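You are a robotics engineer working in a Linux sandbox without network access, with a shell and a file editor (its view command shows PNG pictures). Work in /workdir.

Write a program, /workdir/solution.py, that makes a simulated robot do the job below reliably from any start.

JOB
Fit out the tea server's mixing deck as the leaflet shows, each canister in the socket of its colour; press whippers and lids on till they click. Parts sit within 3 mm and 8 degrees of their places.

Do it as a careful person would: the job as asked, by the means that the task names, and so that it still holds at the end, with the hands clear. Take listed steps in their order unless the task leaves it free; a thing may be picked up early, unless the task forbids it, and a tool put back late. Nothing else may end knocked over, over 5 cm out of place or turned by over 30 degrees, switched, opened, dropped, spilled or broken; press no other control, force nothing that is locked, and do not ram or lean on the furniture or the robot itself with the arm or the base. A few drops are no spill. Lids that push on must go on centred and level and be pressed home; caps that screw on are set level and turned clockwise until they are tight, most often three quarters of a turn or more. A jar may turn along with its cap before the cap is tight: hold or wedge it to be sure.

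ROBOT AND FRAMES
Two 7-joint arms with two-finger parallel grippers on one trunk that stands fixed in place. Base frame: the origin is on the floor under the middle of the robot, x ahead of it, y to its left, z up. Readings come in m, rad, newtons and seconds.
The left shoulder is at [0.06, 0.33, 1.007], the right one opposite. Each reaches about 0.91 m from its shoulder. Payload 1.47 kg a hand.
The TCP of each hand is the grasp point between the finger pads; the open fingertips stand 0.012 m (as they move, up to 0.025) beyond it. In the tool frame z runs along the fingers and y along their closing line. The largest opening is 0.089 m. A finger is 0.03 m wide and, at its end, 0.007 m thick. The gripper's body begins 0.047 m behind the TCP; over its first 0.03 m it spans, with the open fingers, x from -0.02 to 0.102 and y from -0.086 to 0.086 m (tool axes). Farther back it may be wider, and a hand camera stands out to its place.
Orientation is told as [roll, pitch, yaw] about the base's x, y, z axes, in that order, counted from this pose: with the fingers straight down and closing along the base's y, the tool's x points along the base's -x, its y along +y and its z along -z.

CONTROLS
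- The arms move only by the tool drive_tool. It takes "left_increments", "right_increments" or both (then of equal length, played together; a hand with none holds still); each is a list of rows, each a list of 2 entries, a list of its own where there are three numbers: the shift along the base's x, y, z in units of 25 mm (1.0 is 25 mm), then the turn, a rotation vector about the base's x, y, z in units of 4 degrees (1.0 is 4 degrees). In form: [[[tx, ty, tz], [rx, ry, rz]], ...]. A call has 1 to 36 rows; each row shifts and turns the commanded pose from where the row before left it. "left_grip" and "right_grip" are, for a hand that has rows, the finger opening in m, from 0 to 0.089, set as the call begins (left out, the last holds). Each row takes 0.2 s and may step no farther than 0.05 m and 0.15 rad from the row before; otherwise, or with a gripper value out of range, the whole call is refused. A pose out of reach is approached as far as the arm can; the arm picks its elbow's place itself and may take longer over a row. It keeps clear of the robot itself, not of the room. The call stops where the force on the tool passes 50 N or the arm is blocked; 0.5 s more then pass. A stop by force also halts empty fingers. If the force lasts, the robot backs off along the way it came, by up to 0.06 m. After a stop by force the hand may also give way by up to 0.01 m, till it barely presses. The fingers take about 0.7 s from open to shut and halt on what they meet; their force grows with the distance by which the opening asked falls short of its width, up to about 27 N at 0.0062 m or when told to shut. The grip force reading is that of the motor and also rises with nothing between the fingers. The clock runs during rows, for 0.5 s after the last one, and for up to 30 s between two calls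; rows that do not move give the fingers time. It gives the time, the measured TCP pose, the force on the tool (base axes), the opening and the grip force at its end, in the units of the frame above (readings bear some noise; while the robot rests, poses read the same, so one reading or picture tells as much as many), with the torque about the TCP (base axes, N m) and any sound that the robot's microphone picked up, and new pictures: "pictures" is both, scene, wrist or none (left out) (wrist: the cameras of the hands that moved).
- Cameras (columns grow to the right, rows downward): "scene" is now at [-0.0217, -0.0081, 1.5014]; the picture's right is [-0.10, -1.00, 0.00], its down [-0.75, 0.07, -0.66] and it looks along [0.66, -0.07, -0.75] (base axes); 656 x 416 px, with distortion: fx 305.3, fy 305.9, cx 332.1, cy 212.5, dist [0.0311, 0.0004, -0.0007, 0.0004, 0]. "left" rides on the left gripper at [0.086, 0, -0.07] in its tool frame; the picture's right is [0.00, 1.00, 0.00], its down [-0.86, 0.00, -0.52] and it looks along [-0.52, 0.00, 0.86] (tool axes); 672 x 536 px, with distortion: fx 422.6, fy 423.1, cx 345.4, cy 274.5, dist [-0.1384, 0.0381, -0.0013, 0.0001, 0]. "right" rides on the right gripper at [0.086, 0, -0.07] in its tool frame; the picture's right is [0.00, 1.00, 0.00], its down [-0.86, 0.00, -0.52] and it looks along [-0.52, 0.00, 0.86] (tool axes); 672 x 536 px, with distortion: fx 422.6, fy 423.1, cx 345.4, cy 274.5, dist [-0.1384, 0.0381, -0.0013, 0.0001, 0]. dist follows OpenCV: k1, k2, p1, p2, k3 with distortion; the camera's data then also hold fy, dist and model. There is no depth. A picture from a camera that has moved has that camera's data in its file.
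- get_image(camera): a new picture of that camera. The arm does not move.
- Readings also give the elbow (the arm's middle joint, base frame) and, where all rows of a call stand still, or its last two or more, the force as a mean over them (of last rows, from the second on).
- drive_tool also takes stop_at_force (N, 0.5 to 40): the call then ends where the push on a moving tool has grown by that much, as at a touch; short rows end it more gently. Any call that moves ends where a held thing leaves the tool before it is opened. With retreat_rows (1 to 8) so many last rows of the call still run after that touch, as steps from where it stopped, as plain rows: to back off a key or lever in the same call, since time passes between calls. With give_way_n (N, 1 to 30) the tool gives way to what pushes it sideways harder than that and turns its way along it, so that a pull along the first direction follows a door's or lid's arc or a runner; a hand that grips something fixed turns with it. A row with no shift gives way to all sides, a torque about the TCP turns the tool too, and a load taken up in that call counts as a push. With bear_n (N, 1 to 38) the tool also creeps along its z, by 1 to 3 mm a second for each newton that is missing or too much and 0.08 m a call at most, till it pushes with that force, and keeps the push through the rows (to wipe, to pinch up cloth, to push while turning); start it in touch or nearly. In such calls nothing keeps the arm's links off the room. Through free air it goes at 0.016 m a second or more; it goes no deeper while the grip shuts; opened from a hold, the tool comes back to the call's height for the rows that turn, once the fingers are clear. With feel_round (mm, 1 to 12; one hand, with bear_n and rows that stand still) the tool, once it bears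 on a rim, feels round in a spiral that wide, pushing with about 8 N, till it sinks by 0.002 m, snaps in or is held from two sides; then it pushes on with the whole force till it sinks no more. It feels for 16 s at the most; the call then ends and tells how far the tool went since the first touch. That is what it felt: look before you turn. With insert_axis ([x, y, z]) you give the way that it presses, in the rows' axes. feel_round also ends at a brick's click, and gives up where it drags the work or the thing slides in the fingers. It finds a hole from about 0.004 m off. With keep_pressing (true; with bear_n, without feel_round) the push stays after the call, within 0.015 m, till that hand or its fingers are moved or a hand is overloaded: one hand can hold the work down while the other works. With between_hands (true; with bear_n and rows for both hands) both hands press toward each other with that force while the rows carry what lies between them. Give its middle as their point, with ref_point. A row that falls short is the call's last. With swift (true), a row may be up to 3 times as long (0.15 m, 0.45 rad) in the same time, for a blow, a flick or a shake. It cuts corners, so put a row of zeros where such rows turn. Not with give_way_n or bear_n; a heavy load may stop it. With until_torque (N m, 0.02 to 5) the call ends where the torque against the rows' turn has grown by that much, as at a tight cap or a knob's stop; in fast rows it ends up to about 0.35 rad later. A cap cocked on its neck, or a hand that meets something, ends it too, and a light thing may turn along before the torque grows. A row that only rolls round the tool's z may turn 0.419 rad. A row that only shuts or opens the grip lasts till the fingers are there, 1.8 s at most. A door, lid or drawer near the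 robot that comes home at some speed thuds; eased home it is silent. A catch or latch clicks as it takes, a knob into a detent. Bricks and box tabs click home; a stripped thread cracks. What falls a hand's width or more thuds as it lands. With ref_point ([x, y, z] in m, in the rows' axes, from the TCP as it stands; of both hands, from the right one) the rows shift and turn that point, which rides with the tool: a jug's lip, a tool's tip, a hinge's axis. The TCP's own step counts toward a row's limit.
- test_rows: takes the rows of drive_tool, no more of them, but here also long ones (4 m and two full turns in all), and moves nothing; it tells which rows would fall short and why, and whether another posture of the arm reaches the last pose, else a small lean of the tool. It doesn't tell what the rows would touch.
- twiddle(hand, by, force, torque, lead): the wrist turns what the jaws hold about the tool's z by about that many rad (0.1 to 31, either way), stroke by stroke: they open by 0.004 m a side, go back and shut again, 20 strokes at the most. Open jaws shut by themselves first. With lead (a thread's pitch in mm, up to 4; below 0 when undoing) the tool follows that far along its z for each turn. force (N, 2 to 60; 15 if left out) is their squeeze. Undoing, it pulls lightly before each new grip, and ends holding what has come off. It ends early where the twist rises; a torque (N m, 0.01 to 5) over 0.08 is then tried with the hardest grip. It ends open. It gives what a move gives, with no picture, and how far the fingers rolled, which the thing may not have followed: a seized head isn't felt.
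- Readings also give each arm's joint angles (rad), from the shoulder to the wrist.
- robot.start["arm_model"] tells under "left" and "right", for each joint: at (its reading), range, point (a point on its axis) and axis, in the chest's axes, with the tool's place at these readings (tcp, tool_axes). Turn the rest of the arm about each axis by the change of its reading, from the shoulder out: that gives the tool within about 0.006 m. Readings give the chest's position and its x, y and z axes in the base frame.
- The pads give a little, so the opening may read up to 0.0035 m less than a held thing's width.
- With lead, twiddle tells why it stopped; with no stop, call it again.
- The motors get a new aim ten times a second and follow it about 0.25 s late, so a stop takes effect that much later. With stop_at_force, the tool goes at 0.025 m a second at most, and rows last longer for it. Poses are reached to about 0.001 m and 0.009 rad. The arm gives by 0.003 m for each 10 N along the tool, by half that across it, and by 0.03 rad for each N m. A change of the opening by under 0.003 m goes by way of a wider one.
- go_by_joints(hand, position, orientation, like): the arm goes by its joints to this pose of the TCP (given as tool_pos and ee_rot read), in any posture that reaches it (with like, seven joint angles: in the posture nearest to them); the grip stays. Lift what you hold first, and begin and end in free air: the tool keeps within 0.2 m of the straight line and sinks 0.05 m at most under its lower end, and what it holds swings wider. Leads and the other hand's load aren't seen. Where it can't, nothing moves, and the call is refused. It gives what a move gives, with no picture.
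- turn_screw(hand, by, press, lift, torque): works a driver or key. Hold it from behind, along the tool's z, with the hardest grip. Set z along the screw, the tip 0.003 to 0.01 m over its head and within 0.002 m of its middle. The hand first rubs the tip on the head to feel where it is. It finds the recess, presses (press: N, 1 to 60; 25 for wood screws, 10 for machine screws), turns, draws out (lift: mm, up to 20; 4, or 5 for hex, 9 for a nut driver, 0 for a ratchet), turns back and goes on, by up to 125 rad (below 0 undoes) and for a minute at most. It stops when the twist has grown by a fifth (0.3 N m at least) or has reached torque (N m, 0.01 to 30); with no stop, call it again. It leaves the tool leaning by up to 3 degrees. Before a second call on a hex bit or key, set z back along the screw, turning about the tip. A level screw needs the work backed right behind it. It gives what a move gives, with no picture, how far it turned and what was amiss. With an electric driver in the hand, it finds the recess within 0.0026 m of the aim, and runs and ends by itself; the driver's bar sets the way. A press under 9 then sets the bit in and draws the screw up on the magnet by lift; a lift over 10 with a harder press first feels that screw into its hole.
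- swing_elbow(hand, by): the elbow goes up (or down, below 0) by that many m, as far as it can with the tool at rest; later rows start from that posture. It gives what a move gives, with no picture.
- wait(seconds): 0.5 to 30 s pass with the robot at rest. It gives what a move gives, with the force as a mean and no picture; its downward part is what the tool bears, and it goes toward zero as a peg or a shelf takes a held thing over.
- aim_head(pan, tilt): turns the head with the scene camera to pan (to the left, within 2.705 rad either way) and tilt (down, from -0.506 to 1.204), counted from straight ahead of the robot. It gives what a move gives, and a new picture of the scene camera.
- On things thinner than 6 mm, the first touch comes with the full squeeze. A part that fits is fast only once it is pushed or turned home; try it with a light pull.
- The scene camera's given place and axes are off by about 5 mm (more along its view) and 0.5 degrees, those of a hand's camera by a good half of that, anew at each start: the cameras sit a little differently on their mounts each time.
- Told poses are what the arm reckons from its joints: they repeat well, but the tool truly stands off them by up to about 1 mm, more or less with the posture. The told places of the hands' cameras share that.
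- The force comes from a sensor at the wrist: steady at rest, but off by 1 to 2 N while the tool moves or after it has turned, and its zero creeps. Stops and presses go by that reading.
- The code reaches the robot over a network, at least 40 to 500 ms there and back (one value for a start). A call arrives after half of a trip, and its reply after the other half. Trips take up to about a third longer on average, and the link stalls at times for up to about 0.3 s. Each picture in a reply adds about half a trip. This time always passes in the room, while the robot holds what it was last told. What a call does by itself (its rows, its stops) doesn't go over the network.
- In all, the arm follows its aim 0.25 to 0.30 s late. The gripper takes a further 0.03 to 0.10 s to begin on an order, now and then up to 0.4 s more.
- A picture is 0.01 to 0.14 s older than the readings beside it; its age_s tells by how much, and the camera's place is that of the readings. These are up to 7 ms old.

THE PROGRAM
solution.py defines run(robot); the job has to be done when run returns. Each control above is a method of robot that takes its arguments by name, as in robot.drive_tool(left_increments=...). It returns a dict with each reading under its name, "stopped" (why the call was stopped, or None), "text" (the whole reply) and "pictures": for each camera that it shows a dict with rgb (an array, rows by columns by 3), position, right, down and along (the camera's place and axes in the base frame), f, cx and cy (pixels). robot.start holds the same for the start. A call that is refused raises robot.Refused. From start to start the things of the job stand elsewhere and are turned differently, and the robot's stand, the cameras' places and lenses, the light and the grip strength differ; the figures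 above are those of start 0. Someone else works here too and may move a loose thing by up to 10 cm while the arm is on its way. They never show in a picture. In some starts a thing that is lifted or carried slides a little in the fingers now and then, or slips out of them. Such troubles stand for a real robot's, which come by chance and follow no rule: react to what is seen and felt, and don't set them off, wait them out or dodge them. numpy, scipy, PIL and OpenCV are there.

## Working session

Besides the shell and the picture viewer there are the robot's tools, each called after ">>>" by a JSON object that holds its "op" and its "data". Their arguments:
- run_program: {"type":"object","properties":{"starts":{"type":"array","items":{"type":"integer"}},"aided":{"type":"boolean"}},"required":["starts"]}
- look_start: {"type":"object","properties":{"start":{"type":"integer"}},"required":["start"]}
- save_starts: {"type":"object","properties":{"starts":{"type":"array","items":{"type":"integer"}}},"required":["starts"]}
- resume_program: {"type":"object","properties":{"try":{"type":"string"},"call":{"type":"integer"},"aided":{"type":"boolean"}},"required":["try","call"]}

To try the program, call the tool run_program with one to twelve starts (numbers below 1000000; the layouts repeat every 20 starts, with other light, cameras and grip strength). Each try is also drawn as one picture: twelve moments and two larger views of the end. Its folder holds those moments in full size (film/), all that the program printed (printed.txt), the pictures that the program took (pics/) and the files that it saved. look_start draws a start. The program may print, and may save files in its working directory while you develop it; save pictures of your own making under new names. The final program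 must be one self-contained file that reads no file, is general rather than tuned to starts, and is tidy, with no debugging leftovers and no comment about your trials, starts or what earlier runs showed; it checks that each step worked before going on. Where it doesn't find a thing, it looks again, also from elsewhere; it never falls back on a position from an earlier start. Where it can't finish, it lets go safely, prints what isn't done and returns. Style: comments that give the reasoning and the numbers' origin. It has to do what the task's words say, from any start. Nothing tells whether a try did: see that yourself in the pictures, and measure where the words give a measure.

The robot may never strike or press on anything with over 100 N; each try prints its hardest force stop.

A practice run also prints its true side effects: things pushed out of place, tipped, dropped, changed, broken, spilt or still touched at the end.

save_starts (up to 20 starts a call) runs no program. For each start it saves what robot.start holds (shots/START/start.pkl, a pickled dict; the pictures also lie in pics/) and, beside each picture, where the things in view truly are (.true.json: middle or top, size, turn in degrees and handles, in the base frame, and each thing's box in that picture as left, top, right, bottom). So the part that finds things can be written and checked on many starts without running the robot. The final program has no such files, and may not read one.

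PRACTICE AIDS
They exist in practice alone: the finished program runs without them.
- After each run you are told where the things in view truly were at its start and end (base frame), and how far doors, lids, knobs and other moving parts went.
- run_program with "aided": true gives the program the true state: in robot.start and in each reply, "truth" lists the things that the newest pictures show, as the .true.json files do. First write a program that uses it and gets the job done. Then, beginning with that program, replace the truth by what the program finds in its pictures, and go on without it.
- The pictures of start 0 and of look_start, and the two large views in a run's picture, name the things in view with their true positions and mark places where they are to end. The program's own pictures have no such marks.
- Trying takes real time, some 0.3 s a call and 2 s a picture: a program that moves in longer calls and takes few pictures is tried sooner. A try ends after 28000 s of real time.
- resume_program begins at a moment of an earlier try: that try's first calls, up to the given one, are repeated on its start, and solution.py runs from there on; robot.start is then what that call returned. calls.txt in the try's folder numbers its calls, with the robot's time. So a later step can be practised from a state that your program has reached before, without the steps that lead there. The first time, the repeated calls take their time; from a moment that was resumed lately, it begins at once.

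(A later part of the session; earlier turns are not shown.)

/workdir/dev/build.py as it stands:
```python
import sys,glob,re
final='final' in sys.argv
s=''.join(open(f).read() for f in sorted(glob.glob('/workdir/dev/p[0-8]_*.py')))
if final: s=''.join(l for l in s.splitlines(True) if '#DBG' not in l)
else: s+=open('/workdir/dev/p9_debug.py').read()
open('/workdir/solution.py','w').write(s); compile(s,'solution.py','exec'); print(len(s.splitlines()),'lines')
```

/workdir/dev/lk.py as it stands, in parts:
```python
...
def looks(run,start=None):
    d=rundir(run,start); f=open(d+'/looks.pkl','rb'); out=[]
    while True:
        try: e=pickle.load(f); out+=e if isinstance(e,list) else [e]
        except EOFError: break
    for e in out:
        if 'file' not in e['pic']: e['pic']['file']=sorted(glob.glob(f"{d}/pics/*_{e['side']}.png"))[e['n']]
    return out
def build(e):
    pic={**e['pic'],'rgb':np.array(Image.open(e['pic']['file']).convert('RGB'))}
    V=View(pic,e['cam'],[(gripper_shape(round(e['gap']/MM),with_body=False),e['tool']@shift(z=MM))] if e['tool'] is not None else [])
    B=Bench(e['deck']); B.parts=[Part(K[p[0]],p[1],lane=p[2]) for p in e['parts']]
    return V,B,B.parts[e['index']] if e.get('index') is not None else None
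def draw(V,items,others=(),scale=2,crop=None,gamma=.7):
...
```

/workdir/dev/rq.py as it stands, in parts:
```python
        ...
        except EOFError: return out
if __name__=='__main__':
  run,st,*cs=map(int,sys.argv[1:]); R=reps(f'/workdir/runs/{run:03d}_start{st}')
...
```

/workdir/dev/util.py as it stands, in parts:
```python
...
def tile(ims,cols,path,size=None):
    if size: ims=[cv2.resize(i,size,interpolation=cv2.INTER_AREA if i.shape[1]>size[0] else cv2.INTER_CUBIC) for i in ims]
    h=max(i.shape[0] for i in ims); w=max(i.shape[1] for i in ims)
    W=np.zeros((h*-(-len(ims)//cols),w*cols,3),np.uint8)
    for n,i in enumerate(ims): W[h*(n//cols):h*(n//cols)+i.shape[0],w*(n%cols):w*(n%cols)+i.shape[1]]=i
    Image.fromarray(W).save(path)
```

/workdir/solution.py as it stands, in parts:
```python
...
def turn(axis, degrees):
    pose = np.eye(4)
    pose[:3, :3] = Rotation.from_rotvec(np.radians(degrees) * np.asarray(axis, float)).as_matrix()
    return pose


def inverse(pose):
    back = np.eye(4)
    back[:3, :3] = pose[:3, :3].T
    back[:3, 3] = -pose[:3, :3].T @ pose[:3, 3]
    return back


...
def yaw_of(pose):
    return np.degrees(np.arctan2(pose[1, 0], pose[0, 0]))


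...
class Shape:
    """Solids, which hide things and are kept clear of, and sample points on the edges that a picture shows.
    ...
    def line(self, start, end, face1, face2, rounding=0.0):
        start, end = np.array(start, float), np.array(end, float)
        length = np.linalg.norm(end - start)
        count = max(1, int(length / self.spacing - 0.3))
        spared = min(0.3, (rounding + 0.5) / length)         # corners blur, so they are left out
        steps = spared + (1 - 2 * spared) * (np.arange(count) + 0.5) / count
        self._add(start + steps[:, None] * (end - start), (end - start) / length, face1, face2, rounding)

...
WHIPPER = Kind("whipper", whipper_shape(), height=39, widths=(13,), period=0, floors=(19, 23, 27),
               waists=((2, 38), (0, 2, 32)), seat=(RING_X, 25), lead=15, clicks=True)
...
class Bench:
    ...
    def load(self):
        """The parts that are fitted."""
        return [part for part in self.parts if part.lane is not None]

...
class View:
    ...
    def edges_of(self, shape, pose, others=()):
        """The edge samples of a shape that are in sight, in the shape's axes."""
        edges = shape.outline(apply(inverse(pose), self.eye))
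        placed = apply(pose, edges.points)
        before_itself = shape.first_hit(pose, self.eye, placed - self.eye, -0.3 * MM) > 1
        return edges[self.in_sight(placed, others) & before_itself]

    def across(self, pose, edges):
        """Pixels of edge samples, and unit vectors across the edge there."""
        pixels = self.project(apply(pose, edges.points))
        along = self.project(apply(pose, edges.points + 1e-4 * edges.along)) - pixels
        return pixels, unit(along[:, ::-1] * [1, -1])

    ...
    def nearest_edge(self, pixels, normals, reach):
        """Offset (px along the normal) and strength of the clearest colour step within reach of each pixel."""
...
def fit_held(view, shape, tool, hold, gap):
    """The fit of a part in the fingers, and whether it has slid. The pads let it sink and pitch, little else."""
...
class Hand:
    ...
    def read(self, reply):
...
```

View /tmp/a.png

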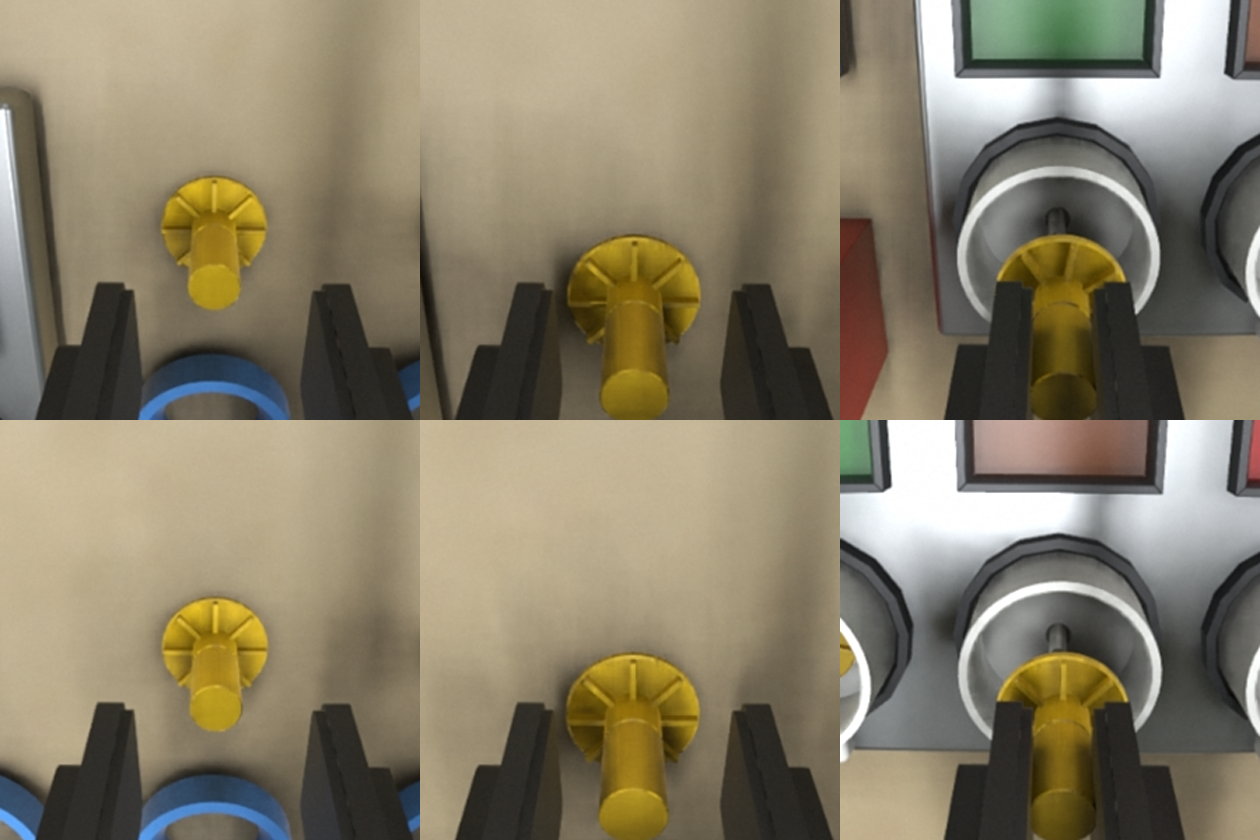

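```bash
cd /workdir/dev; python3 build.py; cp ../solution.py /tmp/dbg_solution.py; cat > t44.py <<'E'
# collect held-whipper views with their fits
from lk import *
solution.note=lambda *a:None
out=[]
for run in (20,21,22):
  for d in sorted(glob.glob(f'/workdir/runs/{run:03d}_*')):
    st=int(d.split('start')[1]); log=open(d+'/log.txt').read().splitlines()
    calls=[int(l.split()[0]) for l in log if l.split()[2]=='hold']
    for e in looks(run,st):
        if e['call'] in calls and e['index'] is not None and e['parts'][e['index']][0]=='whipper':
            V,B,p=build(e); f,_=fit_held(V,p.kind.shape,e['tool'],inverse(e['tool'])@p.pose,e['gap'])
            out.append((run,st,e,f.pose,yaw_of(B.deck)))
pickle.dump(out,open('/tmp/wh.pkl','wb')); print(len(out))
E
python3 t44.py; cat > t45.py <<'E'
from lk import *
D=pickle.load(open('/tmp/wh.pkl','rb'))
def vanes(h,z,r0,r1):
    s=Shape(*WHIPPER.shape.solids,spacing=0.8)
    for a in range(0,360,45):
        out,side=turn(Z,a)[:3,:2].T
        for sg in (1,-1): s.line(r0*out+sg*h*side+z*Z,r1*out+sg*h*side+z*Z,sg*side,Z)
    return s
def score(V,s,pose):
    E=V.edges_of(s,pose)
    if not len(E): return 0
    px,n=V.across(pose,E); _,st=V.nearest_edge(px,n,np.full(len(E),.8))
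    return np.mean(st/(st+10))
if __name__=='__main__':
    S=[(build(e)[0],pose@turn(Z,dy)) for run,st,e,pose,dy in D[::5] if st not in(109,)]
    for h in (.5,.7,.9,1.1):
        print(h,[ '%.2f'%np.mean([score(V,vanes(h,z,8,14.5),p) for V,p in S]) for z in (3,4,5,6,7,8)])
    ims=[draw(V,[(vanes(.7,6,7,15),p),(WHIPPER.shape,p)],scale=3,crop=190,gamma=1) for V,p in S[:6]]
    tile(ims,3,'/tmp/a.png')
E
python3 t45.py; cp old/final_a.py /tmp/final_a.py
```

```text
1993 lines
96
0.5 ['0.27', '0.20', '0.27', '0.32', '0.23', '0.32']
0.7 ['0.25', '0.19', '0.28', '0.36', '0.23', '0.25']
0.9 ['0.21', '0.21', '0.27', '0.31', '0.27', '0.20']
1.1 ['0.14', '0.21', '0.21', '0.20', '0.25', '0.14']
```

View /tmp/a.png

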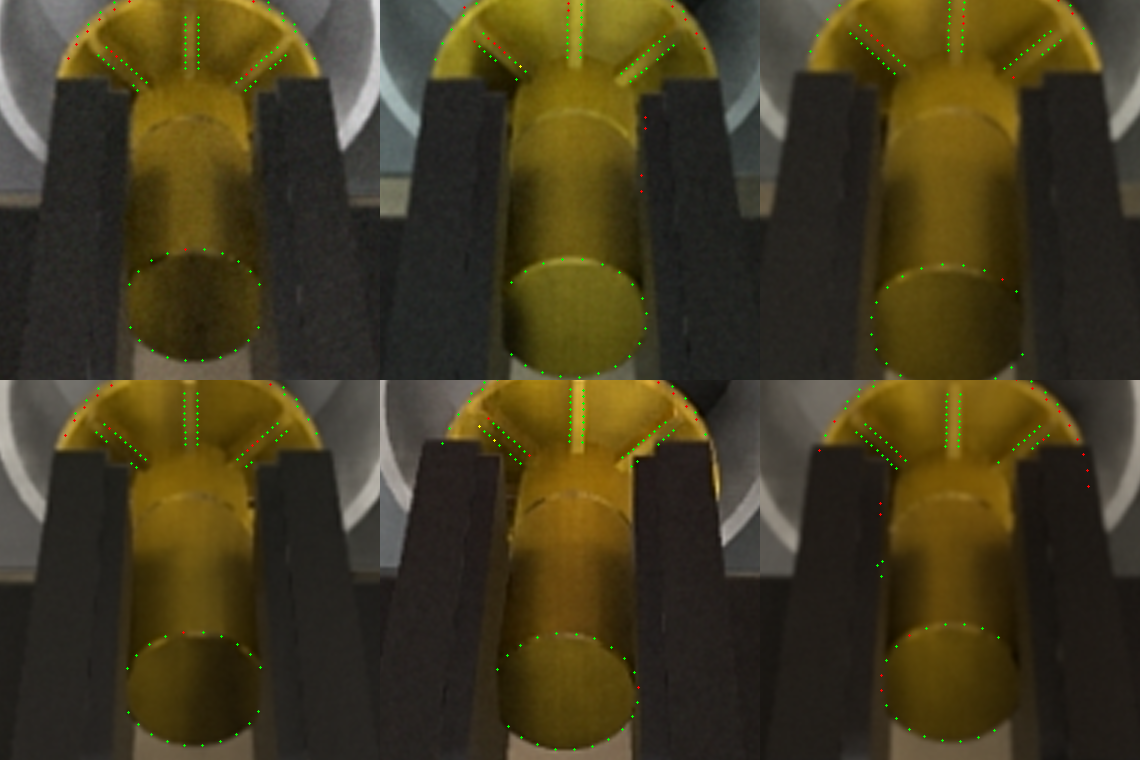

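```bash
cd /workdir/dev && wc -l p*_*.py && cat p0_head.py p1_geometry.py p2_things.py
```

```text
    14 p0_head.py
   258 p1_geometry.py
   203 p2_things.py
   212 p3_view.py
   284 p4_find.py
   191 p5_hand.py
   259 p6_plan.py
   494 p7_job.py
    78 p9_debug.py
  1993 total
"""Fits out the tea server's mixing deck in the leaflet's order: bowls, whippers, funnels, canisters, lids.

Seeing: every thing has a model of boxes and cylinders. Colour tells where to try a model, and its edges are
then pulled onto the picture's. Looks at the deck from several sides calibrate the hands' cameras first.

Fitting: the parts have about 1 mm of play, no more than the arm's own error. So a held part and its place are
measured in one and the same picture, just before the part goes straight down under a force limit. It counts as
fitted when it has gone deep enough, or has clicked, and a further picture shows it there.

Trouble: a step that fails its check raises Trouble. The hand is then emptied, everything is looked for anew,
a fallen part is stood up again, and the job goes on from what is still to be done.

Lengths are in m and angles in degrees, unless a comment says otherwise.
"""
from contextlib import suppress
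from dataclasses import dataclass
from functools import cached_property, lru_cache, partial

import numpy as np
import cv2
from scipy.optimize import least_squares
from scipy.spatial.transform import Rotation

MM = 0.001
X, Y, Z = np.eye(3)


# ---------------------------------------------------------------- poses (4 x 4 matrices)

def shift(x=0.0, y=0.0, z=0.0):
    pose = np.eye(4)
    pose[:3, 3] = x, y, z
    return pose


def turn(axis, degrees):
    pose = np.eye(4)
    pose[:3, :3] = Rotation.from_rotvec(np.radians(degrees) * np.asarray(axis, float)).as_matrix()
    return pose


def inverse(pose):
    back = np.eye(4)
    back[:3, :3] = pose[:3, :3].T
    back[:3, 3] = -pose[:3, :3].T @ pose[:3, 3]
    return back


def apply(pose, points):
    return np.asarray(points) @ pose[:3, :3].T + pose[:3, 3]


def nudged(pose, twist):
    """The pose shifted by twist[:3] and turned about its own origin by twist[3:], in the outer axes."""
    moved = pose.copy()
    moved[:3, :3] = Rotation.from_rotvec(twist[3:]).as_matrix() @ pose[:3, :3]
    moved[:3, 3] += twist[:3]
    return moved


def twist_to(pose, goal):
    """The twist that nudges pose to goal."""
    return np.r_[goal[:3, 3] - pose[:3, 3], Rotation.from_matrix(goal[:3, :3] @ pose[:3, :3].T).as_rotvec()]


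def yaw_of(pose):
    return np.degrees(np.arctan2(pose[1, 0], pose[0, 0]))


def lean_of(pose):
    return np.degrees(np.arccos(np.clip(pose[2, 2], -1, 1)))


def levelled(pose, z):
    """The pose stood upright at height z."""
    return shift(*pose[:2, 3], z) @ turn(Z, yaw_of(pose))


def wrapped(degrees, period=360.0):
    return (degrees + period / 2) % period - period / 2


def unit(vectors):
    return vectors / np.maximum(np.linalg.norm(vectors, axis=-1, keepdims=True), 1e-12)


# ---------------------------------------------------------------- shapes

class Solid:
    """A box, or an upright cylinder that fills it, between two corners (mm), with a hollow if given."""

    def __init__(self, low, high, is_round=False, hollow=None):
        low, high = np.minimum(low, high) * MM, np.maximum(low, high) * MM
        self.middle, self.half = (low + high) / 2, (high - low) / 2
        self.is_round, self.hollow = is_round, hollow

    def crossing(self, eye, rays, grow):
        """Where each ray, eye + t * ray, enters and leaves the solid (hollow ignored) grown by grow."""
        start, half = eye - self.middle, self.half + grow
        rays = np.where(np.abs(rays) < 1e-9, 1e-9, rays)
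        near, far = (-np.sign(rays) * half - start) / rays, (np.sign(rays) * half - start) / rays
        if not self.is_round:
            return near.max(1), far.min(1)
        a = rays[:, 0] ** 2 + rays[:, 1] ** 2
        b = rays[:, :2] @ start[:2]
        square = b * b - a * (start[:2] @ start[:2] - half[0] ** 2)
        root = np.sqrt(np.maximum(square, 0))
        leave = np.where(square > 0, np.minimum((root - b) / a, far[:, 2]), -np.inf)
        return np.maximum((-root - b) / a, near[:, 2]), leave

    def first_hit(self, eye, rays, grow):
        """The t at which each ray first meets the solid; infinite where it misses."""
        enter, leave = self.crossing(eye, rays, grow)
        enter = np.maximum(enter, 0)
        if self.hollow:
            into, out = self.hollow.crossing(eye, rays, -grow)
            enter = np.where((into <= enter) & (enter < out), out, enter)
        return np.where(enter < leave, enter, np.inf)

    def distance(self, points):
        """Signed distance of points from the solid."""
        away = np.abs(points - self.middle)
        if self.is_round:
            away = np.c_[np.hypot(away[:, 0], away[:, 1]) - self.half[0], away[:, 2] - self.half[2]]
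        else:
            away = away - self.half
        outside = np.linalg.norm(np.maximum(away, 0), axis=1) + np.minimum(away.max(1), 0)
        return np.maximum(outside, -self.hollow.distance(points)) if self.hollow else outside

    def skeleton(self):
        """Points along the solid's outer edges."""
        if self.is_round:
            angles = np.arange(24) * np.pi / 12
            points = [np.c_[np.cos(angles), np.sin(angles), np.full(24, level)] for level in (-1, 1)]
        else:
            counts = np.clip(self.half // (3 * MM) + 2, 2, 14).astype(int)
            points = [np.roll([step, a, b], axis) for axis in range(3) for step in np.linspace(-1, 1, counts[axis])
                      for a in (-1, 1) for b in (-1, 1)]
        return self.middle + self.half * np.vstack(points)


def cylinder(radius, z0, z1, x=0.0, y=0.0, hollow=None):
    return Solid([x - radius, y - radius, z0], [x + radius, y + radius, z1], True, hollow)


@dataclass
class Edges:
    """Samples on the edges of a shape."""
    points: np.ndarray
    along: np.ndarray
    weight: np.ndarray
    slack: np.ndarray       # where a rounded crease shows depends on the light, by about this much

    def __getitem__(self, which):
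        return Edges(*(column[which] for column in vars(self).values()))

    def __len__(self):
        return len(self.points)


class Shape:
    """Solids, which hide things and are kept clear of, and sample points on the edges that a picture shows.

    Each sample has a place, the edge's direction, the normals of the two faces that meet there and the
    radius that the edge is rounded with. All arguments are in mm.
    """

    def __init__(self, *solids, spacing=2.0):
        self.solids, self.spacing = list(solids), spacing
        self.edges = np.zeros((0, 13))
        self.walls = np.zeros((0, 4))

    def _add(self, points, along, face1, face2, rounding):
        parts = np.broadcast_arrays(points, along, face1, face2)
        axis = (parts[0] - rounding * (parts[2] + parts[3])) * MM
        self.edges = np.r_[self.edges, np.c_[axis, parts[1], parts[2], parts[3], np.full(len(axis), rounding * MM)]]

    def line(self, start, end, face1, face2, rounding=0.0):
        start, end = np.array(start, float), np.array(end, float)
        length = np.linalg.norm(end - start)
        count = max(1, int(length / self.spacing - 0.3))
        spared = min(0.3, (rounding + 0.5) / length)         # corners blur, so they are left out
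        steps = spared + (1 - 2 * spared) * (np.arange(count) + 0.5) / count
        self._add(start + steps[:, None] * (end - start), (end - start) / length, face1, face2, rounding)

    def rim(self, corners, z, side, level, rounding=0.0, closed=True):
        """Edges round an anticlockwise polygon. Its wall faces out or in (side), its flat up or down (level)."""
        corners = np.c_[corners, np.full(len(corners), z)]
        for start, end in list(zip(corners, np.roll(corners, -1, 0)))[:None if closed else -1]:
            self.line(start, end, side * unit(np.cross(end - start, Z)), level * Z, rounding)

    def block(self, x0, x1, y0, y1, z0, z1, rounding=0.0, levels=(1, -1)):
        corners = oblong(x0, x1, y0, y1)
        for level in levels:
            self.rim(corners, z1 if level > 0 else z0, 1, level, rounding)
        for (x, y), (sx, sy) in zip(corners, oblong(-1, 1, -1, 1)):
            self.line([x, y, z0], [x, y, z1], sx * X, sy * Y, rounding)

    def circle(self, radius, z, side, level, rounding=0.0, count=48):
        angles = (np.arange(count) + 0.5) * 2 * np.pi / count
        out = np.c_[np.cos(angles), np.sin(angles), np.zeros(count)]
        self._add(radius * out + z * Z, np.cross(Z, out), side * out, level * Z, rounding)

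    def wall(self, radius, z0, z1, x=0.0, y=0.0, count=6):
        """The side of an upright cylinder, whose outline depends on where it is seen from."""
        heights = z0 + (z1 - z0) * (np.arange(count) + 0.5) / count
        self.walls = np.r_[self.walls, np.c_[np.tile([x, y], (count, 1)), heights, np.full(count, radius)] * MM]

    def outline(self, eye):
        """The edge samples that face eye."""
        axis, along, face1, face2 = (self.edges[:, k:k + 3] for k in (0, 3, 6, 9))
        rounding, to_eye = self.edges[:, 12:], unit(eye - self.edges[:, :3])
        seen1, seen2 = (face1 * to_eye).sum(1) > 0, (face2 * to_eye).sum(1) > 0
        out = np.cross(along, to_eye)
        length, out = np.linalg.norm(out, axis=1), unit(out)        # an edge that points at the eye shows little
        out *= np.where((out * (face1 + face2)).sum(1, keepdims=True) < 0, -1, 1)
        silhouette = seen1 != seen2
        points = axis + rounding * np.where(silhouette[:, None], out, unit(face1 + face2))
        # Creases show less well than silhouettes, and lower edges sink into the thing's own shadow.
        weight = length * np.where(silhouette & (face2[:, 2] > -0.5), 1, 0.5)
        keep = seen1 | seen2
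        found = [Edges(points, along, weight, np.where(silhouette, 0, 0.4 * rounding[:, 0]))[keep]]
        flat = np.c_[eye[:2] - self.walls[:, :2], np.zeros(len(self.walls))]
        sine = np.minimum(self.walls[:, 3:] / np.linalg.norm(flat, axis=1, keepdims=True), 1)
        for side in (1, -1):
            out = sine * unit(flat) + side * np.sqrt(1 - sine ** 2) * np.cross(Z, unit(flat))
            points, count = self.walls[:, :3] + self.walls[:, 3:] * out, len(out)
            found.append(Edges(points, np.tile(Z, (count, 1)), np.ones(count), np.zeros(count))[sine[:, 0] < 0.9])
        return Edges(*(np.concatenate(column) for column in zip(*(vars(edges).values() for edges in found))))

    @cached_property
    def nose(self):
        """The same with only the edges of the spout or chute, which tell which way it is turned."""
        nose = Shape(*self.solids)
        nose.edges = self.edges[self.edges[:, 0] < -30 * MM]
        return nose

    @cached_property
    def skeleton(self):
        return np.vstack([solid.skeleton() for solid in self.solids])

    @cached_property
    def sketch(self):
        """A few hundred of the skeleton's points."""
        return self.skeleton[np.linspace(0, len(self.skeleton) - 1, 300).astype(int)]

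    @cached_property
    def bounds(self):
        return Solid(self.skeleton.min(0) / MM, self.skeleton.max(0) / MM)

    def first_hit(self, pose, eye, rays, grow=0.0):
        eye, rays = apply(inverse(pose), eye), rays @ pose[:3, :3]
        return np.min([solid.first_hit(eye, rays, grow) for solid in self.solids], axis=0)

    def is_near(self, pose, points, margin):
        """Which of the points (an array of any shape) come nearer than margin."""
        points = apply(inverse(pose), points)
        near = (np.abs(points - self.bounds.middle) < self.bounds.half + margin).all(-1)
        if near.any():
            near[near] = np.min([solid.distance(points[near]) for solid in self.solids], axis=0) < margin
        return near


def are_apart(movers, obstacles, margin):
    """Whether all movers keep margin from all obstacles; both are lists of (shape, pose)."""
    return not any(shape.is_near(pose, apply(at, other.skeleton), margin).any()
                   or other.is_near(at, apply(pose, shape.skeleton), margin).any()
                   for shape, pose in movers for other, at in obstacles)


def oblong(x0, x1, y0, y1):
    return np.array([[x0, y0], [x1, y0], [x1, y1], [x0, y1]], float)


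# ---------------------------------------------------------------- the things of the job
# Sizes are in mm, measured by fitting the shapes to close pictures. Each origin is the middle of the
# underside. x points from the bowls to the canisters, so spouts and chutes point along -x.

LANES = (78.0, 0.0, -78.0)      # y of the three stations on the deck
RING_X, SOCKET_X, DECK_TOP = -37.0, 42.0, 20.0
MOST_TURN = 6                   # degrees; the job allows 8, and a picture tells a bowl's turn to about 1


def deck_shape():
    shape = Shape(Solid([-85, -120, 0], [85, 120, DECK_TOP - 1]), spacing=3.5)
    angles = np.radians(np.arange(-7, 8) * 22.5)        # a ring is 14 sides of a 16-gon, open for the spout
    ring = np.c_[np.cos(angles), np.sin(angles)]
    for y in LANES:
        outer = (SOCKET_X - 33.6, SOCKET_X + 33.6, y - 28.6, y + 28.6)
        inner = (SOCKET_X - 29.7, SOCKET_X + 29.7, y - 24.7, y + 24.7)
        shape.solids += [Solid([outer[0], outer[2], DECK_TOP], [outer[1], outer[3], 29.1],
                               hollow=Solid([inner[0] - 0.6, inner[2] - 0.6, 0], [inner[1] + 0.6, inner[3] + 0.6, 50])),
                         cylinder(31.5, DECK_TOP, 27.4, RING_X, y, hollow=cylinder(28.3, 0, 50, RING_X, y)),
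                         cylinder(2, DECK_TOP, 40, RING_X, y)]
        shape.block(*outer, DECK_TOP, 29.1)
        shape.rim(oblong(*inner), 29.1, -1, 1, rounding=3.1)
        shape.rim(oblong(*inner), DECK_TOP, -1, -1)
        for radius, side, rounding in ((32.1, 1, 0.0), (27.75, -1, 2.6)):
            shape.rim(ring * radius + [RING_X, y], 27.4, side, 1, rounding, closed=False)
            shape.rim(ring * radius + [RING_X, y], DECK_TOP, side, -1, closed=False)
    return shape


def bowl_shape():
    shape = Shape(cylinder(26.9, 0, 34.2, hollow=cylinder(24.4, 4.2, 50)), Solid([-44, -7.3, 0], [-25, 7.3, 11.8]))
    shape.circle(26.9, 34.2, 1, 1)
    shape.circle(24.4, 34.2, -1, 1)
    shape.circle(26.9, 0, 1, -1)
    shape.wall(26.9, 0, 34.2)
    shape.circle(3.75, 4.2, -1, 1, count=12)
    shape.block(-44.7, -23, -8, 8, 0, 12.5, rounding=3.4)
    return shape


def whipper_shape():
    shape = Shape(cylinder(15.9, 0, 1.9), cylinder(6.4, 0, 38.3, hollow=cylinder(3, -5, 20)))
    shape.circle(15.9, 0, 1, -1)
    shape.circle(15.9, 1.9, 1, 1)
    shape.circle(6.4, 38.3, 1, 1, count=24)
    shape.wall(6.4, 6, 38.3, count=12)
    return shape


def funnel_shape():
    shape = Shape(cylinder(26.95, 5.7, 19.8, hollow=cylinder(22.8, -5, 50)),
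                  cylinder(23, 0, 5.7, hollow=cylinder(18.9, -5, 50)))
    shape.circle(26.95, 19.8, 1, 1)
    shape.circle(22.8, 19.8, -1, 1)
    shape.circle(26.95, 5.7, 1, -1)
    shape.wall(26.95, 5.7, 19.8, count=4)
    shape.circle(16.85, 0, -1, -1)
    shape.circle(23, 0, 1, -1)
    return shape


def canister_shape():
    shape = Shape(Solid([-29, -24, 0], [29, 24, 80.5], hollow=Solid([-26.1, -21.1, 71.4], [26.1, 21.1, 100])),
                  Solid([-79.4, -8.2, 57.6], [-29, 8.2, 70.8]), spacing=3)
    shape.block(-29, 29, -24, 24, 0, 80.5)
    shape.rim(oblong(-26.1, 26.1, -21.1, 21.1), 80.4, -1, 1)
    shape.rim(oblong(-26.1, 26.1, -21.1, 21.1), 71.4, -1, -1)
    shape.block(-80.2, -25, -9, 9, 56.8, 71.6, rounding=4.7)
    return shape


def lid_shape():
    shape = Shape(Solid([-28.5, -23.6, 6.3], [28.5, 23.6, 15.9]), Solid([-25, -20, 0], [25, 20, 6.3]))
    shape.block(-28.8, 28.8, -23.9, 23.9, 6, 16.2, rounding=2)
    shape.block(-25, 25, -20, 20, 0, 6, levels=(-1,))
    return shape


@dataclass(eq=False)
class Kind:
    """What parts of one sort have in common; lengths in mm."""
    name: str
    shape: Shape
    height: float
    widths: tuple       # between the pads: across y and, for a box, across x
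    period: int         # degrees about its z after which it is the same again; 0 for a round thing
    floors: tuple       # heights to which the fingers may reach down on it, best first
    waists: tuple       # where it can be held from any side: lowest and highest z, and the width if that differs
    seat: tuple         # x and z of its place on the deck
    lead: float         # how far above its place it can first touch something
    clicks: bool = False
    carrier: "Kind" = None      # what it sits on, if not on the deck
    stand_off: float = 0        # how far before its place it is held for a picture, if it would hide the place

    @property
    def flats(self):
        """The turns at which the pads meet it squarely. A round part is a 16-gon that would roll off its corners."""
        return np.arange(0, 360, 90) if len(self.widths) == 2 else np.arange(11.25 if self.period else 0, 360, 22.5)


DECK = deck_shape()
# The floors keep the fingers above what the part goes into, or (whipper) inside the bowl.
BOWL = Kind("bowl", bowl_shape(), height=34, widths=(53,), period=360, floors=(11, 16, 21),
            waists=((0, 34),), seat=(RING_X, 20), lead=20)
WHIPPER = Kind("whipper", whipper_shape(), height=39, widths=(13,), period=0, floors=(19, 23, 27),
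               waists=((2, 38), (0, 2, 32)), seat=(RING_X, 25), lead=15, clicks=True)
FUNNEL = Kind("funnel", funnel_shape(), height=20, widths=(54,), period=0, floors=(7, 9),
              waists=((6, 20),), seat=(RING_X, 48), lead=6, carrier=BOWL)
CANISTER = Kind("canister", canister_shape(), height=82, widths=(48, 58), period=360, floors=(46, 54, 62),
                waists=((0, 80),), seat=(SOCKET_X, 20), lead=9)
LID = Kind("lid", lid_shape(), height=16, widths=(48, 58), period=180, floors=(7, 8.5),
           waists=((6.3, 16),), seat=(SOCKET_X, 96), lead=6, clicks=True, carrier=CANISTER, stand_off=70)
LEAFLET_ORDER = (BOWL, WHIPPER, FUNNEL, CANISTER, LID)


@dataclass(eq=False)
class Part:
    kind: Kind
    pose: np.ndarray
    hue: float = None       # canisters only
    lane: int = None        # set once it is fitted


# Everything lies on a board that is 10 mm thick. The deck stands in its middle, and the leaflet 200 mm behind that.
BOARD = np.array([170, 370]) * MM       # half its size
TABLE = Shape(Solid([-170, -370, -40], [170, 370, 0]), Solid([-200, -700, -40], [500, 700, -10]))
LEAFLET = Shape(Solid([190, -260, -10], [330, 300, 250]))


class Bench:
    """What is known to be where."""

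    def __init__(self, deck):
        self.board, self.deck, self.parts = deck, deck, []

    @property
    def level(self):
        return self.board[2, 3]

    @property
    def load(self):
        """The parts that are fitted."""
        return [part for part in self.parts if part.lane is not None]

    def move_deck(self, pose):
        for part in self.load:
            part.pose = pose @ inverse(self.deck) @ part.pose
        self.deck = pose

    def things(self, *without):
        """Shapes and poses of the deck and the parts."""
        return [(DECK, self.deck)] + [(part.kind.shape, part.pose) for part in self.parts if part not in without]

    def obstacles(self, *without):
        return self.things(*without) + [(TABLE, self.board), (LEAFLET, self.board)]

    def is_clear(self, movers, margin, *without):
        """The leaflet leans away, so it needs no margin."""
        obstacles = self.obstacles(*without)
        return are_apart(movers, obstacles[:-1], margin) and are_apart(movers, obstacles[-1:], -5 * MM)

    def missing(self, kind):
        return len(LANES) - sum(part.kind is kind for part in self.parts)

    def missing_kinds(self):
        """The plainest colours come first."""
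        return [kind for kind in (CANISTER, FUNNEL, WHIPPER, BOWL, LID) if self.missing(kind)]

    def is_on_board(self, points, margin=0.0):
        return (np.abs(apply(inverse(self.board), points)[..., :2]) < BOARD + margin).all(-1)

    def stands(self, pose):
        """Whether a part in this pose stands upright on the board."""
        return lean_of(pose) < 2.5 and abs(pose[2, 3] - self.level) < 4 * MM

    def strays(self):
        """The parts that neither stand on the board nor are fitted, the uppermost first."""
        strays = [part for part in self.parts if part.lane is None and not self.stands(part.pose)]
        return sorted(strays, key=lambda part: -apply(part.pose, part.kind.shape.bounds.middle)[2])

    def fitted(self, kind, lane):
        return next((part for part in self.parts if part.kind is kind and part.lane == lane), None)

    def is_pinned(self, part):
        """Whether a part has clicked in, or lies under one that has."""
        cover = {BOWL: WHIPPER, CANISTER: LID}.get(part.kind, part.kind)
        return part.lane is not None and cover.clicks and self.fitted(cover, part.lane) is not None

    def is_seated(self, part, lane):
        """The job allows 3 mm; the rest of that is left for the picture's error."""
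        if part.kind.carrier and not self.fitted(part.kind.carrier, lane):
            return False
        offset = inverse(self.seat(part.kind, lane)) @ part.pose
        turned = wrapped(yaw_of(offset), part.kind.period) if part.kind.period else 0
        return np.linalg.norm(offset[:3, 3]) < 2.2 * MM and lean_of(offset) < 2 and abs(turned) < MOST_TURN

    def seat(self, kind, lane):
        """The pose of a fitted part."""
        if kind.carrier:
            return self.fitted(kind.carrier, lane).pose @ shift(z=(kind.seat[1] - kind.carrier.seat[1]) * MM)
        return self.deck @ shift(kind.seat[0] * MM, LANES[lane] * MM, kind.seat[1] * MM)
```

```bash
cd /workdir/dev && cat p3_view.py; cat t45.py; cat t44.py; cat build.py
```

```text
# ---------------------------------------------------------------- pictures

EDGE_STRENGTH = 5.0     # tone step per px that stands clear of the cameras' grain


class View:
    """One picture, with the camera's pose (x right, y down, z along) and the things that block its sight."""

    def __init__(self, picture, pose, blockers=()):
        self.picture, self.rgb = picture, picture["rgb"]
        self.pose, self.eye, self.blockers = pose, pose[:3, 3], list(blockers)
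        self.lens = np.array([[picture["f"], 0, picture["cx"]], [0, picture["fy"], picture["cy"]], [0, 0, 1]])
        self.distortion = np.array(picture["dist"], float)
        # The root evens out contrast between lit and shaded parts.
        self.tone = cv2.GaussianBlur(np.sqrt(self.rgb.astype(np.float32) + 4) * 16, (0, 0), 0.7)

    @cached_property
    def coarse(self):
        """The same at half the size, for searching in wider steps."""
        told = self.picture
        small = dict(rgb=cv2.resize(self.rgb, None, fx=0.5, fy=0.5, interpolation=cv2.INTER_AREA), dist=told["dist"],
                     f=told["f"] / 2, fy=told["fy"] / 2, cx=told["cx"] / 2 - 0.25, cy=told["cy"] / 2 - 0.25)
        return View(small, self.pose, self.blockers)

    @cached_property
    def ridges(self):
        """For eight directions across an edge: how near each pixel lies to a clear edge (0 to 1)."""
        gx, gy = (cv2.Sobel(self.tone, cv2.CV_32F, *order, scale=1 / 8) for order in ((1, 0), (0, 1)))
        xx, xy, yy = (gx * gx).sum(2), (gx * gy).sum(2), (gy * gy).sum(2)
        maps = []
        for angle in np.arange(8) * np.pi / 8:
            c, s = np.float32(np.cos(angle)), np.float32(np.sin(angle))
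            square = np.maximum(c * c * xx + 2 * c * s * xy + s * s * yy, 0)
            slope = np.sqrt(square)
            ahead, behind = (cv2.warpAffine(slope, np.float32([[1, 0, k * c], [0, 1, k * s]]), slope.shape[::-1])
                             for k in (1, -1))
            crest = (slope >= ahead) & (slope >= behind) & (square > 0.8 * (xx + yy))
            clear = crest * np.clip(slope / EDGE_STRENGTH - 0.4, 0, 1)
            maps.append(np.minimum(3.0 * cv2.GaussianBlur(clear, (0, 0), 1.3), 1))
        return np.array(maps)

    def project(self, points):
        local = (points - self.eye) @ self.pose[:3, :3]
        depth = np.maximum(local[..., 2], 1e-3)
        x, y = np.clip(local[..., 0] / depth, -1.6, 1.6), np.clip(local[..., 1] / depth, -1.6, 1.6)
        k1, k2, p1, p2, k3 = self.distortion
        r2 = x * x + y * y
        gain = 1 + r2 * (k1 + r2 * (k2 + r2 * k3))
        x, y = x * gain + 2 * p1 * x * y + p2 * (r2 + 2 * x * x), y * gain + p1 * (r2 + 2 * y * y) + 2 * p2 * x * y
        return np.stack([self.lens[0, 0] * x + self.lens[0, 2], self.lens[1, 1] * y + self.lens[1, 2]], -1)

    def rays(self, pixels):
        flat = cv2.undistortPoints(np.asarray(pixels, float).reshape(-1, 1, 2), self.lens, self.distortion)[:, 0]
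        return unit(np.c_[flat, np.ones(len(flat))] @ self.pose[:3, :3].T)

    def on_level(self, pixels, z):
        """The points at height z that these pixels show."""
        rays = self.rays(pixels)
        return self.eye + rays * (z - self.eye[2]) / np.minimum(rays[:, 2:], -1e-3)

    def inside(self, pixels, margin=4):
        height, width = self.rgb.shape[:2]
        return ((pixels > margin) & (pixels < np.array([width, height]) - 1 - margin)).all(-1)

    @staticmethod
    def sample(image, pixels):
        """The image, interpolated at pixels of any shape (..., 2)."""
        rows = pixels.reshape(len(pixels), -1, 2).astype(np.float32)
        values = cv2.remap(image, rows[..., 0], rows[..., 1], cv2.INTER_LINEAR, borderMode=cv2.BORDER_REPLICATE)
        return values.reshape(pixels.shape[:-1] + image.shape[2:])

    def in_sight(self, points, others=()):
        """Which points lie in the picture with no blocker and none of the others (shape, pose) before them."""
        free = self.inside(self.project(points))
        for shape, pose in self.blockers + list(others):
            free &= shape.first_hit(pose, self.eye, points - self.eye, 0.4 * MM) > 0.985
        return free

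    def edges_of(self, shape, pose, others=()):
        """The edge samples of a shape that are in sight, in the shape's axes."""
        edges = shape.outline(apply(inverse(pose), self.eye))
        placed = apply(pose, edges.points)
        before_itself = shape.first_hit(pose, self.eye, placed - self.eye, -0.3 * MM) > 1
        return edges[self.in_sight(placed, others) & before_itself]

    def across(self, pose, edges):
        """Pixels of edge samples, and unit vectors across the edge there."""
        pixels = self.project(apply(pose, edges.points))
        along = self.project(apply(pose, edges.points + 1e-4 * edges.along)) - pixels
        return pixels, unit(along[:, ::-1] * [1, -1])

    def on_ridges(self, pose, edges):
        """Pixels of edge samples, and which of the eight directions runs across each."""
        pixels, normals = self.across(pose, edges)
        return pixels, np.round(np.arctan2(normals[:, 1], normals[:, 0]) * 8 / np.pi).astype(int) % 8

    def scale_at(self, points):
        """Pixels per m at these points."""
        return self.lens[0, 0] / np.linalg.norm(points - self.eye, axis=-1)

    def nearest_edge(self, pixels, normals, reach):
        """Offset (px along the normal) and strength of the clearest colour step within reach of each pixel."""
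        steps = np.arange(-np.ceil(reach.max()) - 1, np.ceil(reach.max()) + 1.01, 0.5)
        side = normals[:, ::-1] * [1, -1]
        places = (pixels[:, None, None] + steps[None, :, None, None] * normals[:, None, None]
                  + np.array([-1.5, 0, 1.5])[None, None, :, None] * side[:, None, None])
        profile = self.sample(self.tone, places).mean(2)
        slope = np.linalg.norm(profile[:, 2:] - profile[:, :-2], axis=2)
        before, middle, after = slope[:, :-2], slope[:, 1:-1], slope[:, 2:]
        steps = steps[2:-2]
        out = steps / reach[:, None]
        merit = np.where((middle >= before) & (middle > after) & (np.abs(out) <= 1), middle / (middle + 25), 0)
        best = (merit * np.exp(-0.9 * out ** 2)).argmax(1)
        rows = np.arange(len(best))
        before, middle, after = before[rows, best], middle[rows, best], after[rows, best]
        offset = steps[best] + 0.25 * np.clip((after - before) / np.maximum(2 * middle - before - after, 1e-6), -1, 1)
        return offset, np.where(merit[rows, best] > 0, middle, 0)


@dataclass
class Fit:
    """A right pose has a share of 0.8 or more; a wrong one, among other things' edges, about 0.5."""
    pose: np.ndarray
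    share: float    # of the edge samples in sight, how many lie on an edge in the picture
    shown: float    # of the edge samples that face the camera, how many are in sight
    merit: float    # samples on an edge count for the pose, the others against it, hidden ones not at all


def judge(view, shape, pose, others=()):
    """How well the picture bears out a pose."""
    edges = view.edges_of(shape, pose, others)
    if len(edges) < 12:
        return Fit(pose, 0.0, 0.0, 0.0)
    scale = view.scale_at(apply(pose, edges.points))
    _, strength = view.nearest_edge(*view.across(pose, edges), np.maximum(0.4 * MM * scale, 1.0) + edges.slack * scale)
    share = np.average(np.clip(strength / EDGE_STRENGTH * 2.5 - 0.75, 0, 1), weights=edges.weight)
    shown = len(edges) / len(shape.outline(apply(inverse(pose), view.eye)))
    return Fit(pose, share, shown, (share - 0.55) * edges.weight.sum())


def pulls(view, shape, pose, others, reach):
    """For each edge sample: how far off the picture's edge lies, how a twist changes that, weight and leeway."""
    edges = view.edges_of(shape, pose, others)
    if len(edges) < 12:
        return np.zeros((0, 9))
    pixels, normals = view.across(pose, edges)
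    slack = edges.slack * view.scale_at(apply(pose, edges.points))
    offset, strength = view.nearest_edge(pixels, normals, reach + slack)
    slopes = [((view.project(apply(nudged(pose, step), edges.points)) - pixels) * normals).sum(1) / 1e-5
              for step in np.eye(6) * 1e-5]
    trust = np.clip(strength / EDGE_STRENGTH - 0.6, 0, 1) * edges.weight / (1 + 2 * slack) ** 2
    return np.column_stack([offset, *slopes, trust, 0.3 * reach + slack])


def refine(view, shape, pose, spread, others=(), reaches=(6, 4, 3, 2, 2), axes=np.eye(3), more_views=()):
    """Pull a pose onto the picture's edges, which are sought within each of reaches (px) in turn.

    spread tells how far the pose may be off: three shifts (m) and three turns (rad), along axes.
    """
    anchor, both = pose, np.kron(np.eye(2), axes)
    stiffness = both @ np.diag(np.asarray(spread, float) ** -2) @ both.T
    for reach in reaches:
        rows = np.vstack([pulls(each, shape, pose, others, reach) for each in (view, *more_views)])
        offset, slopes, trust, leeway = rows[:, 0], rows[:, 1:7], rows[:, 7], rows[:, 8]
        twist = np.zeros(6)
        for _ in range(5):
            # Neighbouring samples err together, so each counts as a reading good to 1 px only.
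            weight = trust / (1 + ((offset - slopes @ twist) / leeway) ** 2) ** 2
            twist = np.linalg.solve(slopes.T @ (slopes * weight[:, None]) + stiffness,
                                    slopes.T @ (weight * offset) + stiffness @ twist_to(pose, anchor))
        pose = nudged(pose, twist)
    return judge(view, shape, pose, others)


def best_fit(view, shape, starts, spread, others=(), **options):
    return max((refine(view, shape, start, spread, others, **options) for start in starts), key=lambda fit: fit.merit)


def span(reach, step):
    """Values from -reach to reach."""
    return np.arange(-int(reach / step), int(reach / step) + 1) * step


def grid(*ranges):
    """Every combination of the given values (mm), as rows in m."""
    return np.stack(np.meshgrid(*ranges), -1).reshape(-1, len(ranges)) * MM


def search(view, shape, poses, shifts, others=(), most=140):
    """The poses, each with the shift that lays most of its edges on the picture's, best first."""
    found = []
    height, width = view.rgb.shape[:2]
    for pose in poses:
        edges = view.edges_of(shape, pose, others)
        if len(edges) < 12:
            continue
        stride = 1 + len(edges) // most
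        edges = edges[::stride]
        _, direction = view.on_ridges(pose, edges)
        pixels = np.round(view.project(apply(pose, edges.points) + shifts[:, None])).astype(int)
        nearness = view.ridges[direction, pixels[..., 1].clip(0, height - 1), pixels[..., 0].clip(0, width - 1)]
        scores = stride * (nearness - 0.35) @ edges.weight       # clutter alone comes to about 0.35
        found.append((scores.max(), shift(*shifts[scores.argmax()]) @ pose))
    return [pose for _, pose in sorted(found, key=lambda entry: -entry[0])]


def told_camera(picture):
    pose = shift(*picture["position"])
    pose[:3, :3] = Rotation.from_matrix(np.c_[picture["right"], picture["down"], picture["along"]]).as_matrix()
    return pose
from lk import *
D=pickle.load(open('/tmp/wh.pkl','rb'))
def vanes(h,z,r0,r1):
    s=Shape(*WHIPPER.shape.solids,spacing=0.8)
    for a in range(0,360,45):
        out,side=turn(Z,a)[:3,:2].T
        for sg in (1,-1): s.line(r0*out+sg*h*side+z*Z,r1*out+sg*h*side+z*Z,sg*side,Z)
    return s
def score(V,s,pose):
    E=V.edges_of(s,pose)
    if not len(E): return 0
    px,n=V.across(pose,E); _,st=V.nearest_edge(px,n,np.full(len(E),.8))
    return np.mean(st/(st+10))
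if __name__=='__main__':
    S=[(build(e)[0],pose@turn(Z,dy)) for run,st,e,pose,dy in D[::5] if st not in(109,)]
    for h in (.5,.7,.9,1.1):
        print(h,[ '%.2f'%np.mean([score(V,vanes(h,z,8,14.5),p) for V,p in S]) for z in (3,4,5,6,7,8)])
    ims=[draw(V,[(vanes(.7,6,7,15),p),(WHIPPER.shape,p)],scale=3,crop=190,gamma=1) for V,p in S[:6]]
    tile(ims,3,'/tmp/a.png')
# collect held-whipper views with their fits
from lk import *
solution.note=lambda *a:None
out=[]
for run in (20,21,22):
  for d in sorted(glob.glob(f'/workdir/runs/{run:03d}_*')):
    st=int(d.split('start')[1]); log=open(d+'/log.txt').read().splitlines()
    calls=[int(l.split()[0]) for l in log if l.split()[2]=='hold']
    for e in looks(run,st):
        if e['call'] in calls and e['index'] is not None and e['parts'][e['index']][0]=='whipper':
            V,B,p=build(e); f,_=fit_held(V,p.kind.shape,e['tool'],inverse(e['tool'])@p.pose,e['gap'])
            out.append((run,st,e,f.pose,yaw_of(B.deck)))
pickle.dump(out,open('/tmp/wh.pkl','wb')); print(len(out))
import sys,glob,re
final='final' in sys.argv
s=''.join(open(f).read() for f in sorted(glob.glob('/workdir/dev/p[0-8]_*.py')))
if final: s=''.join(l for l in s.splitlines(True) if '#DBG' not in l)
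else: s+=open('/workdir/dev/p9_debug.py').read()
open('/workdir/solution.py','w').write(s); compile(s,'solution.py','exec'); print(len(s.splitlines()),'lines')
```

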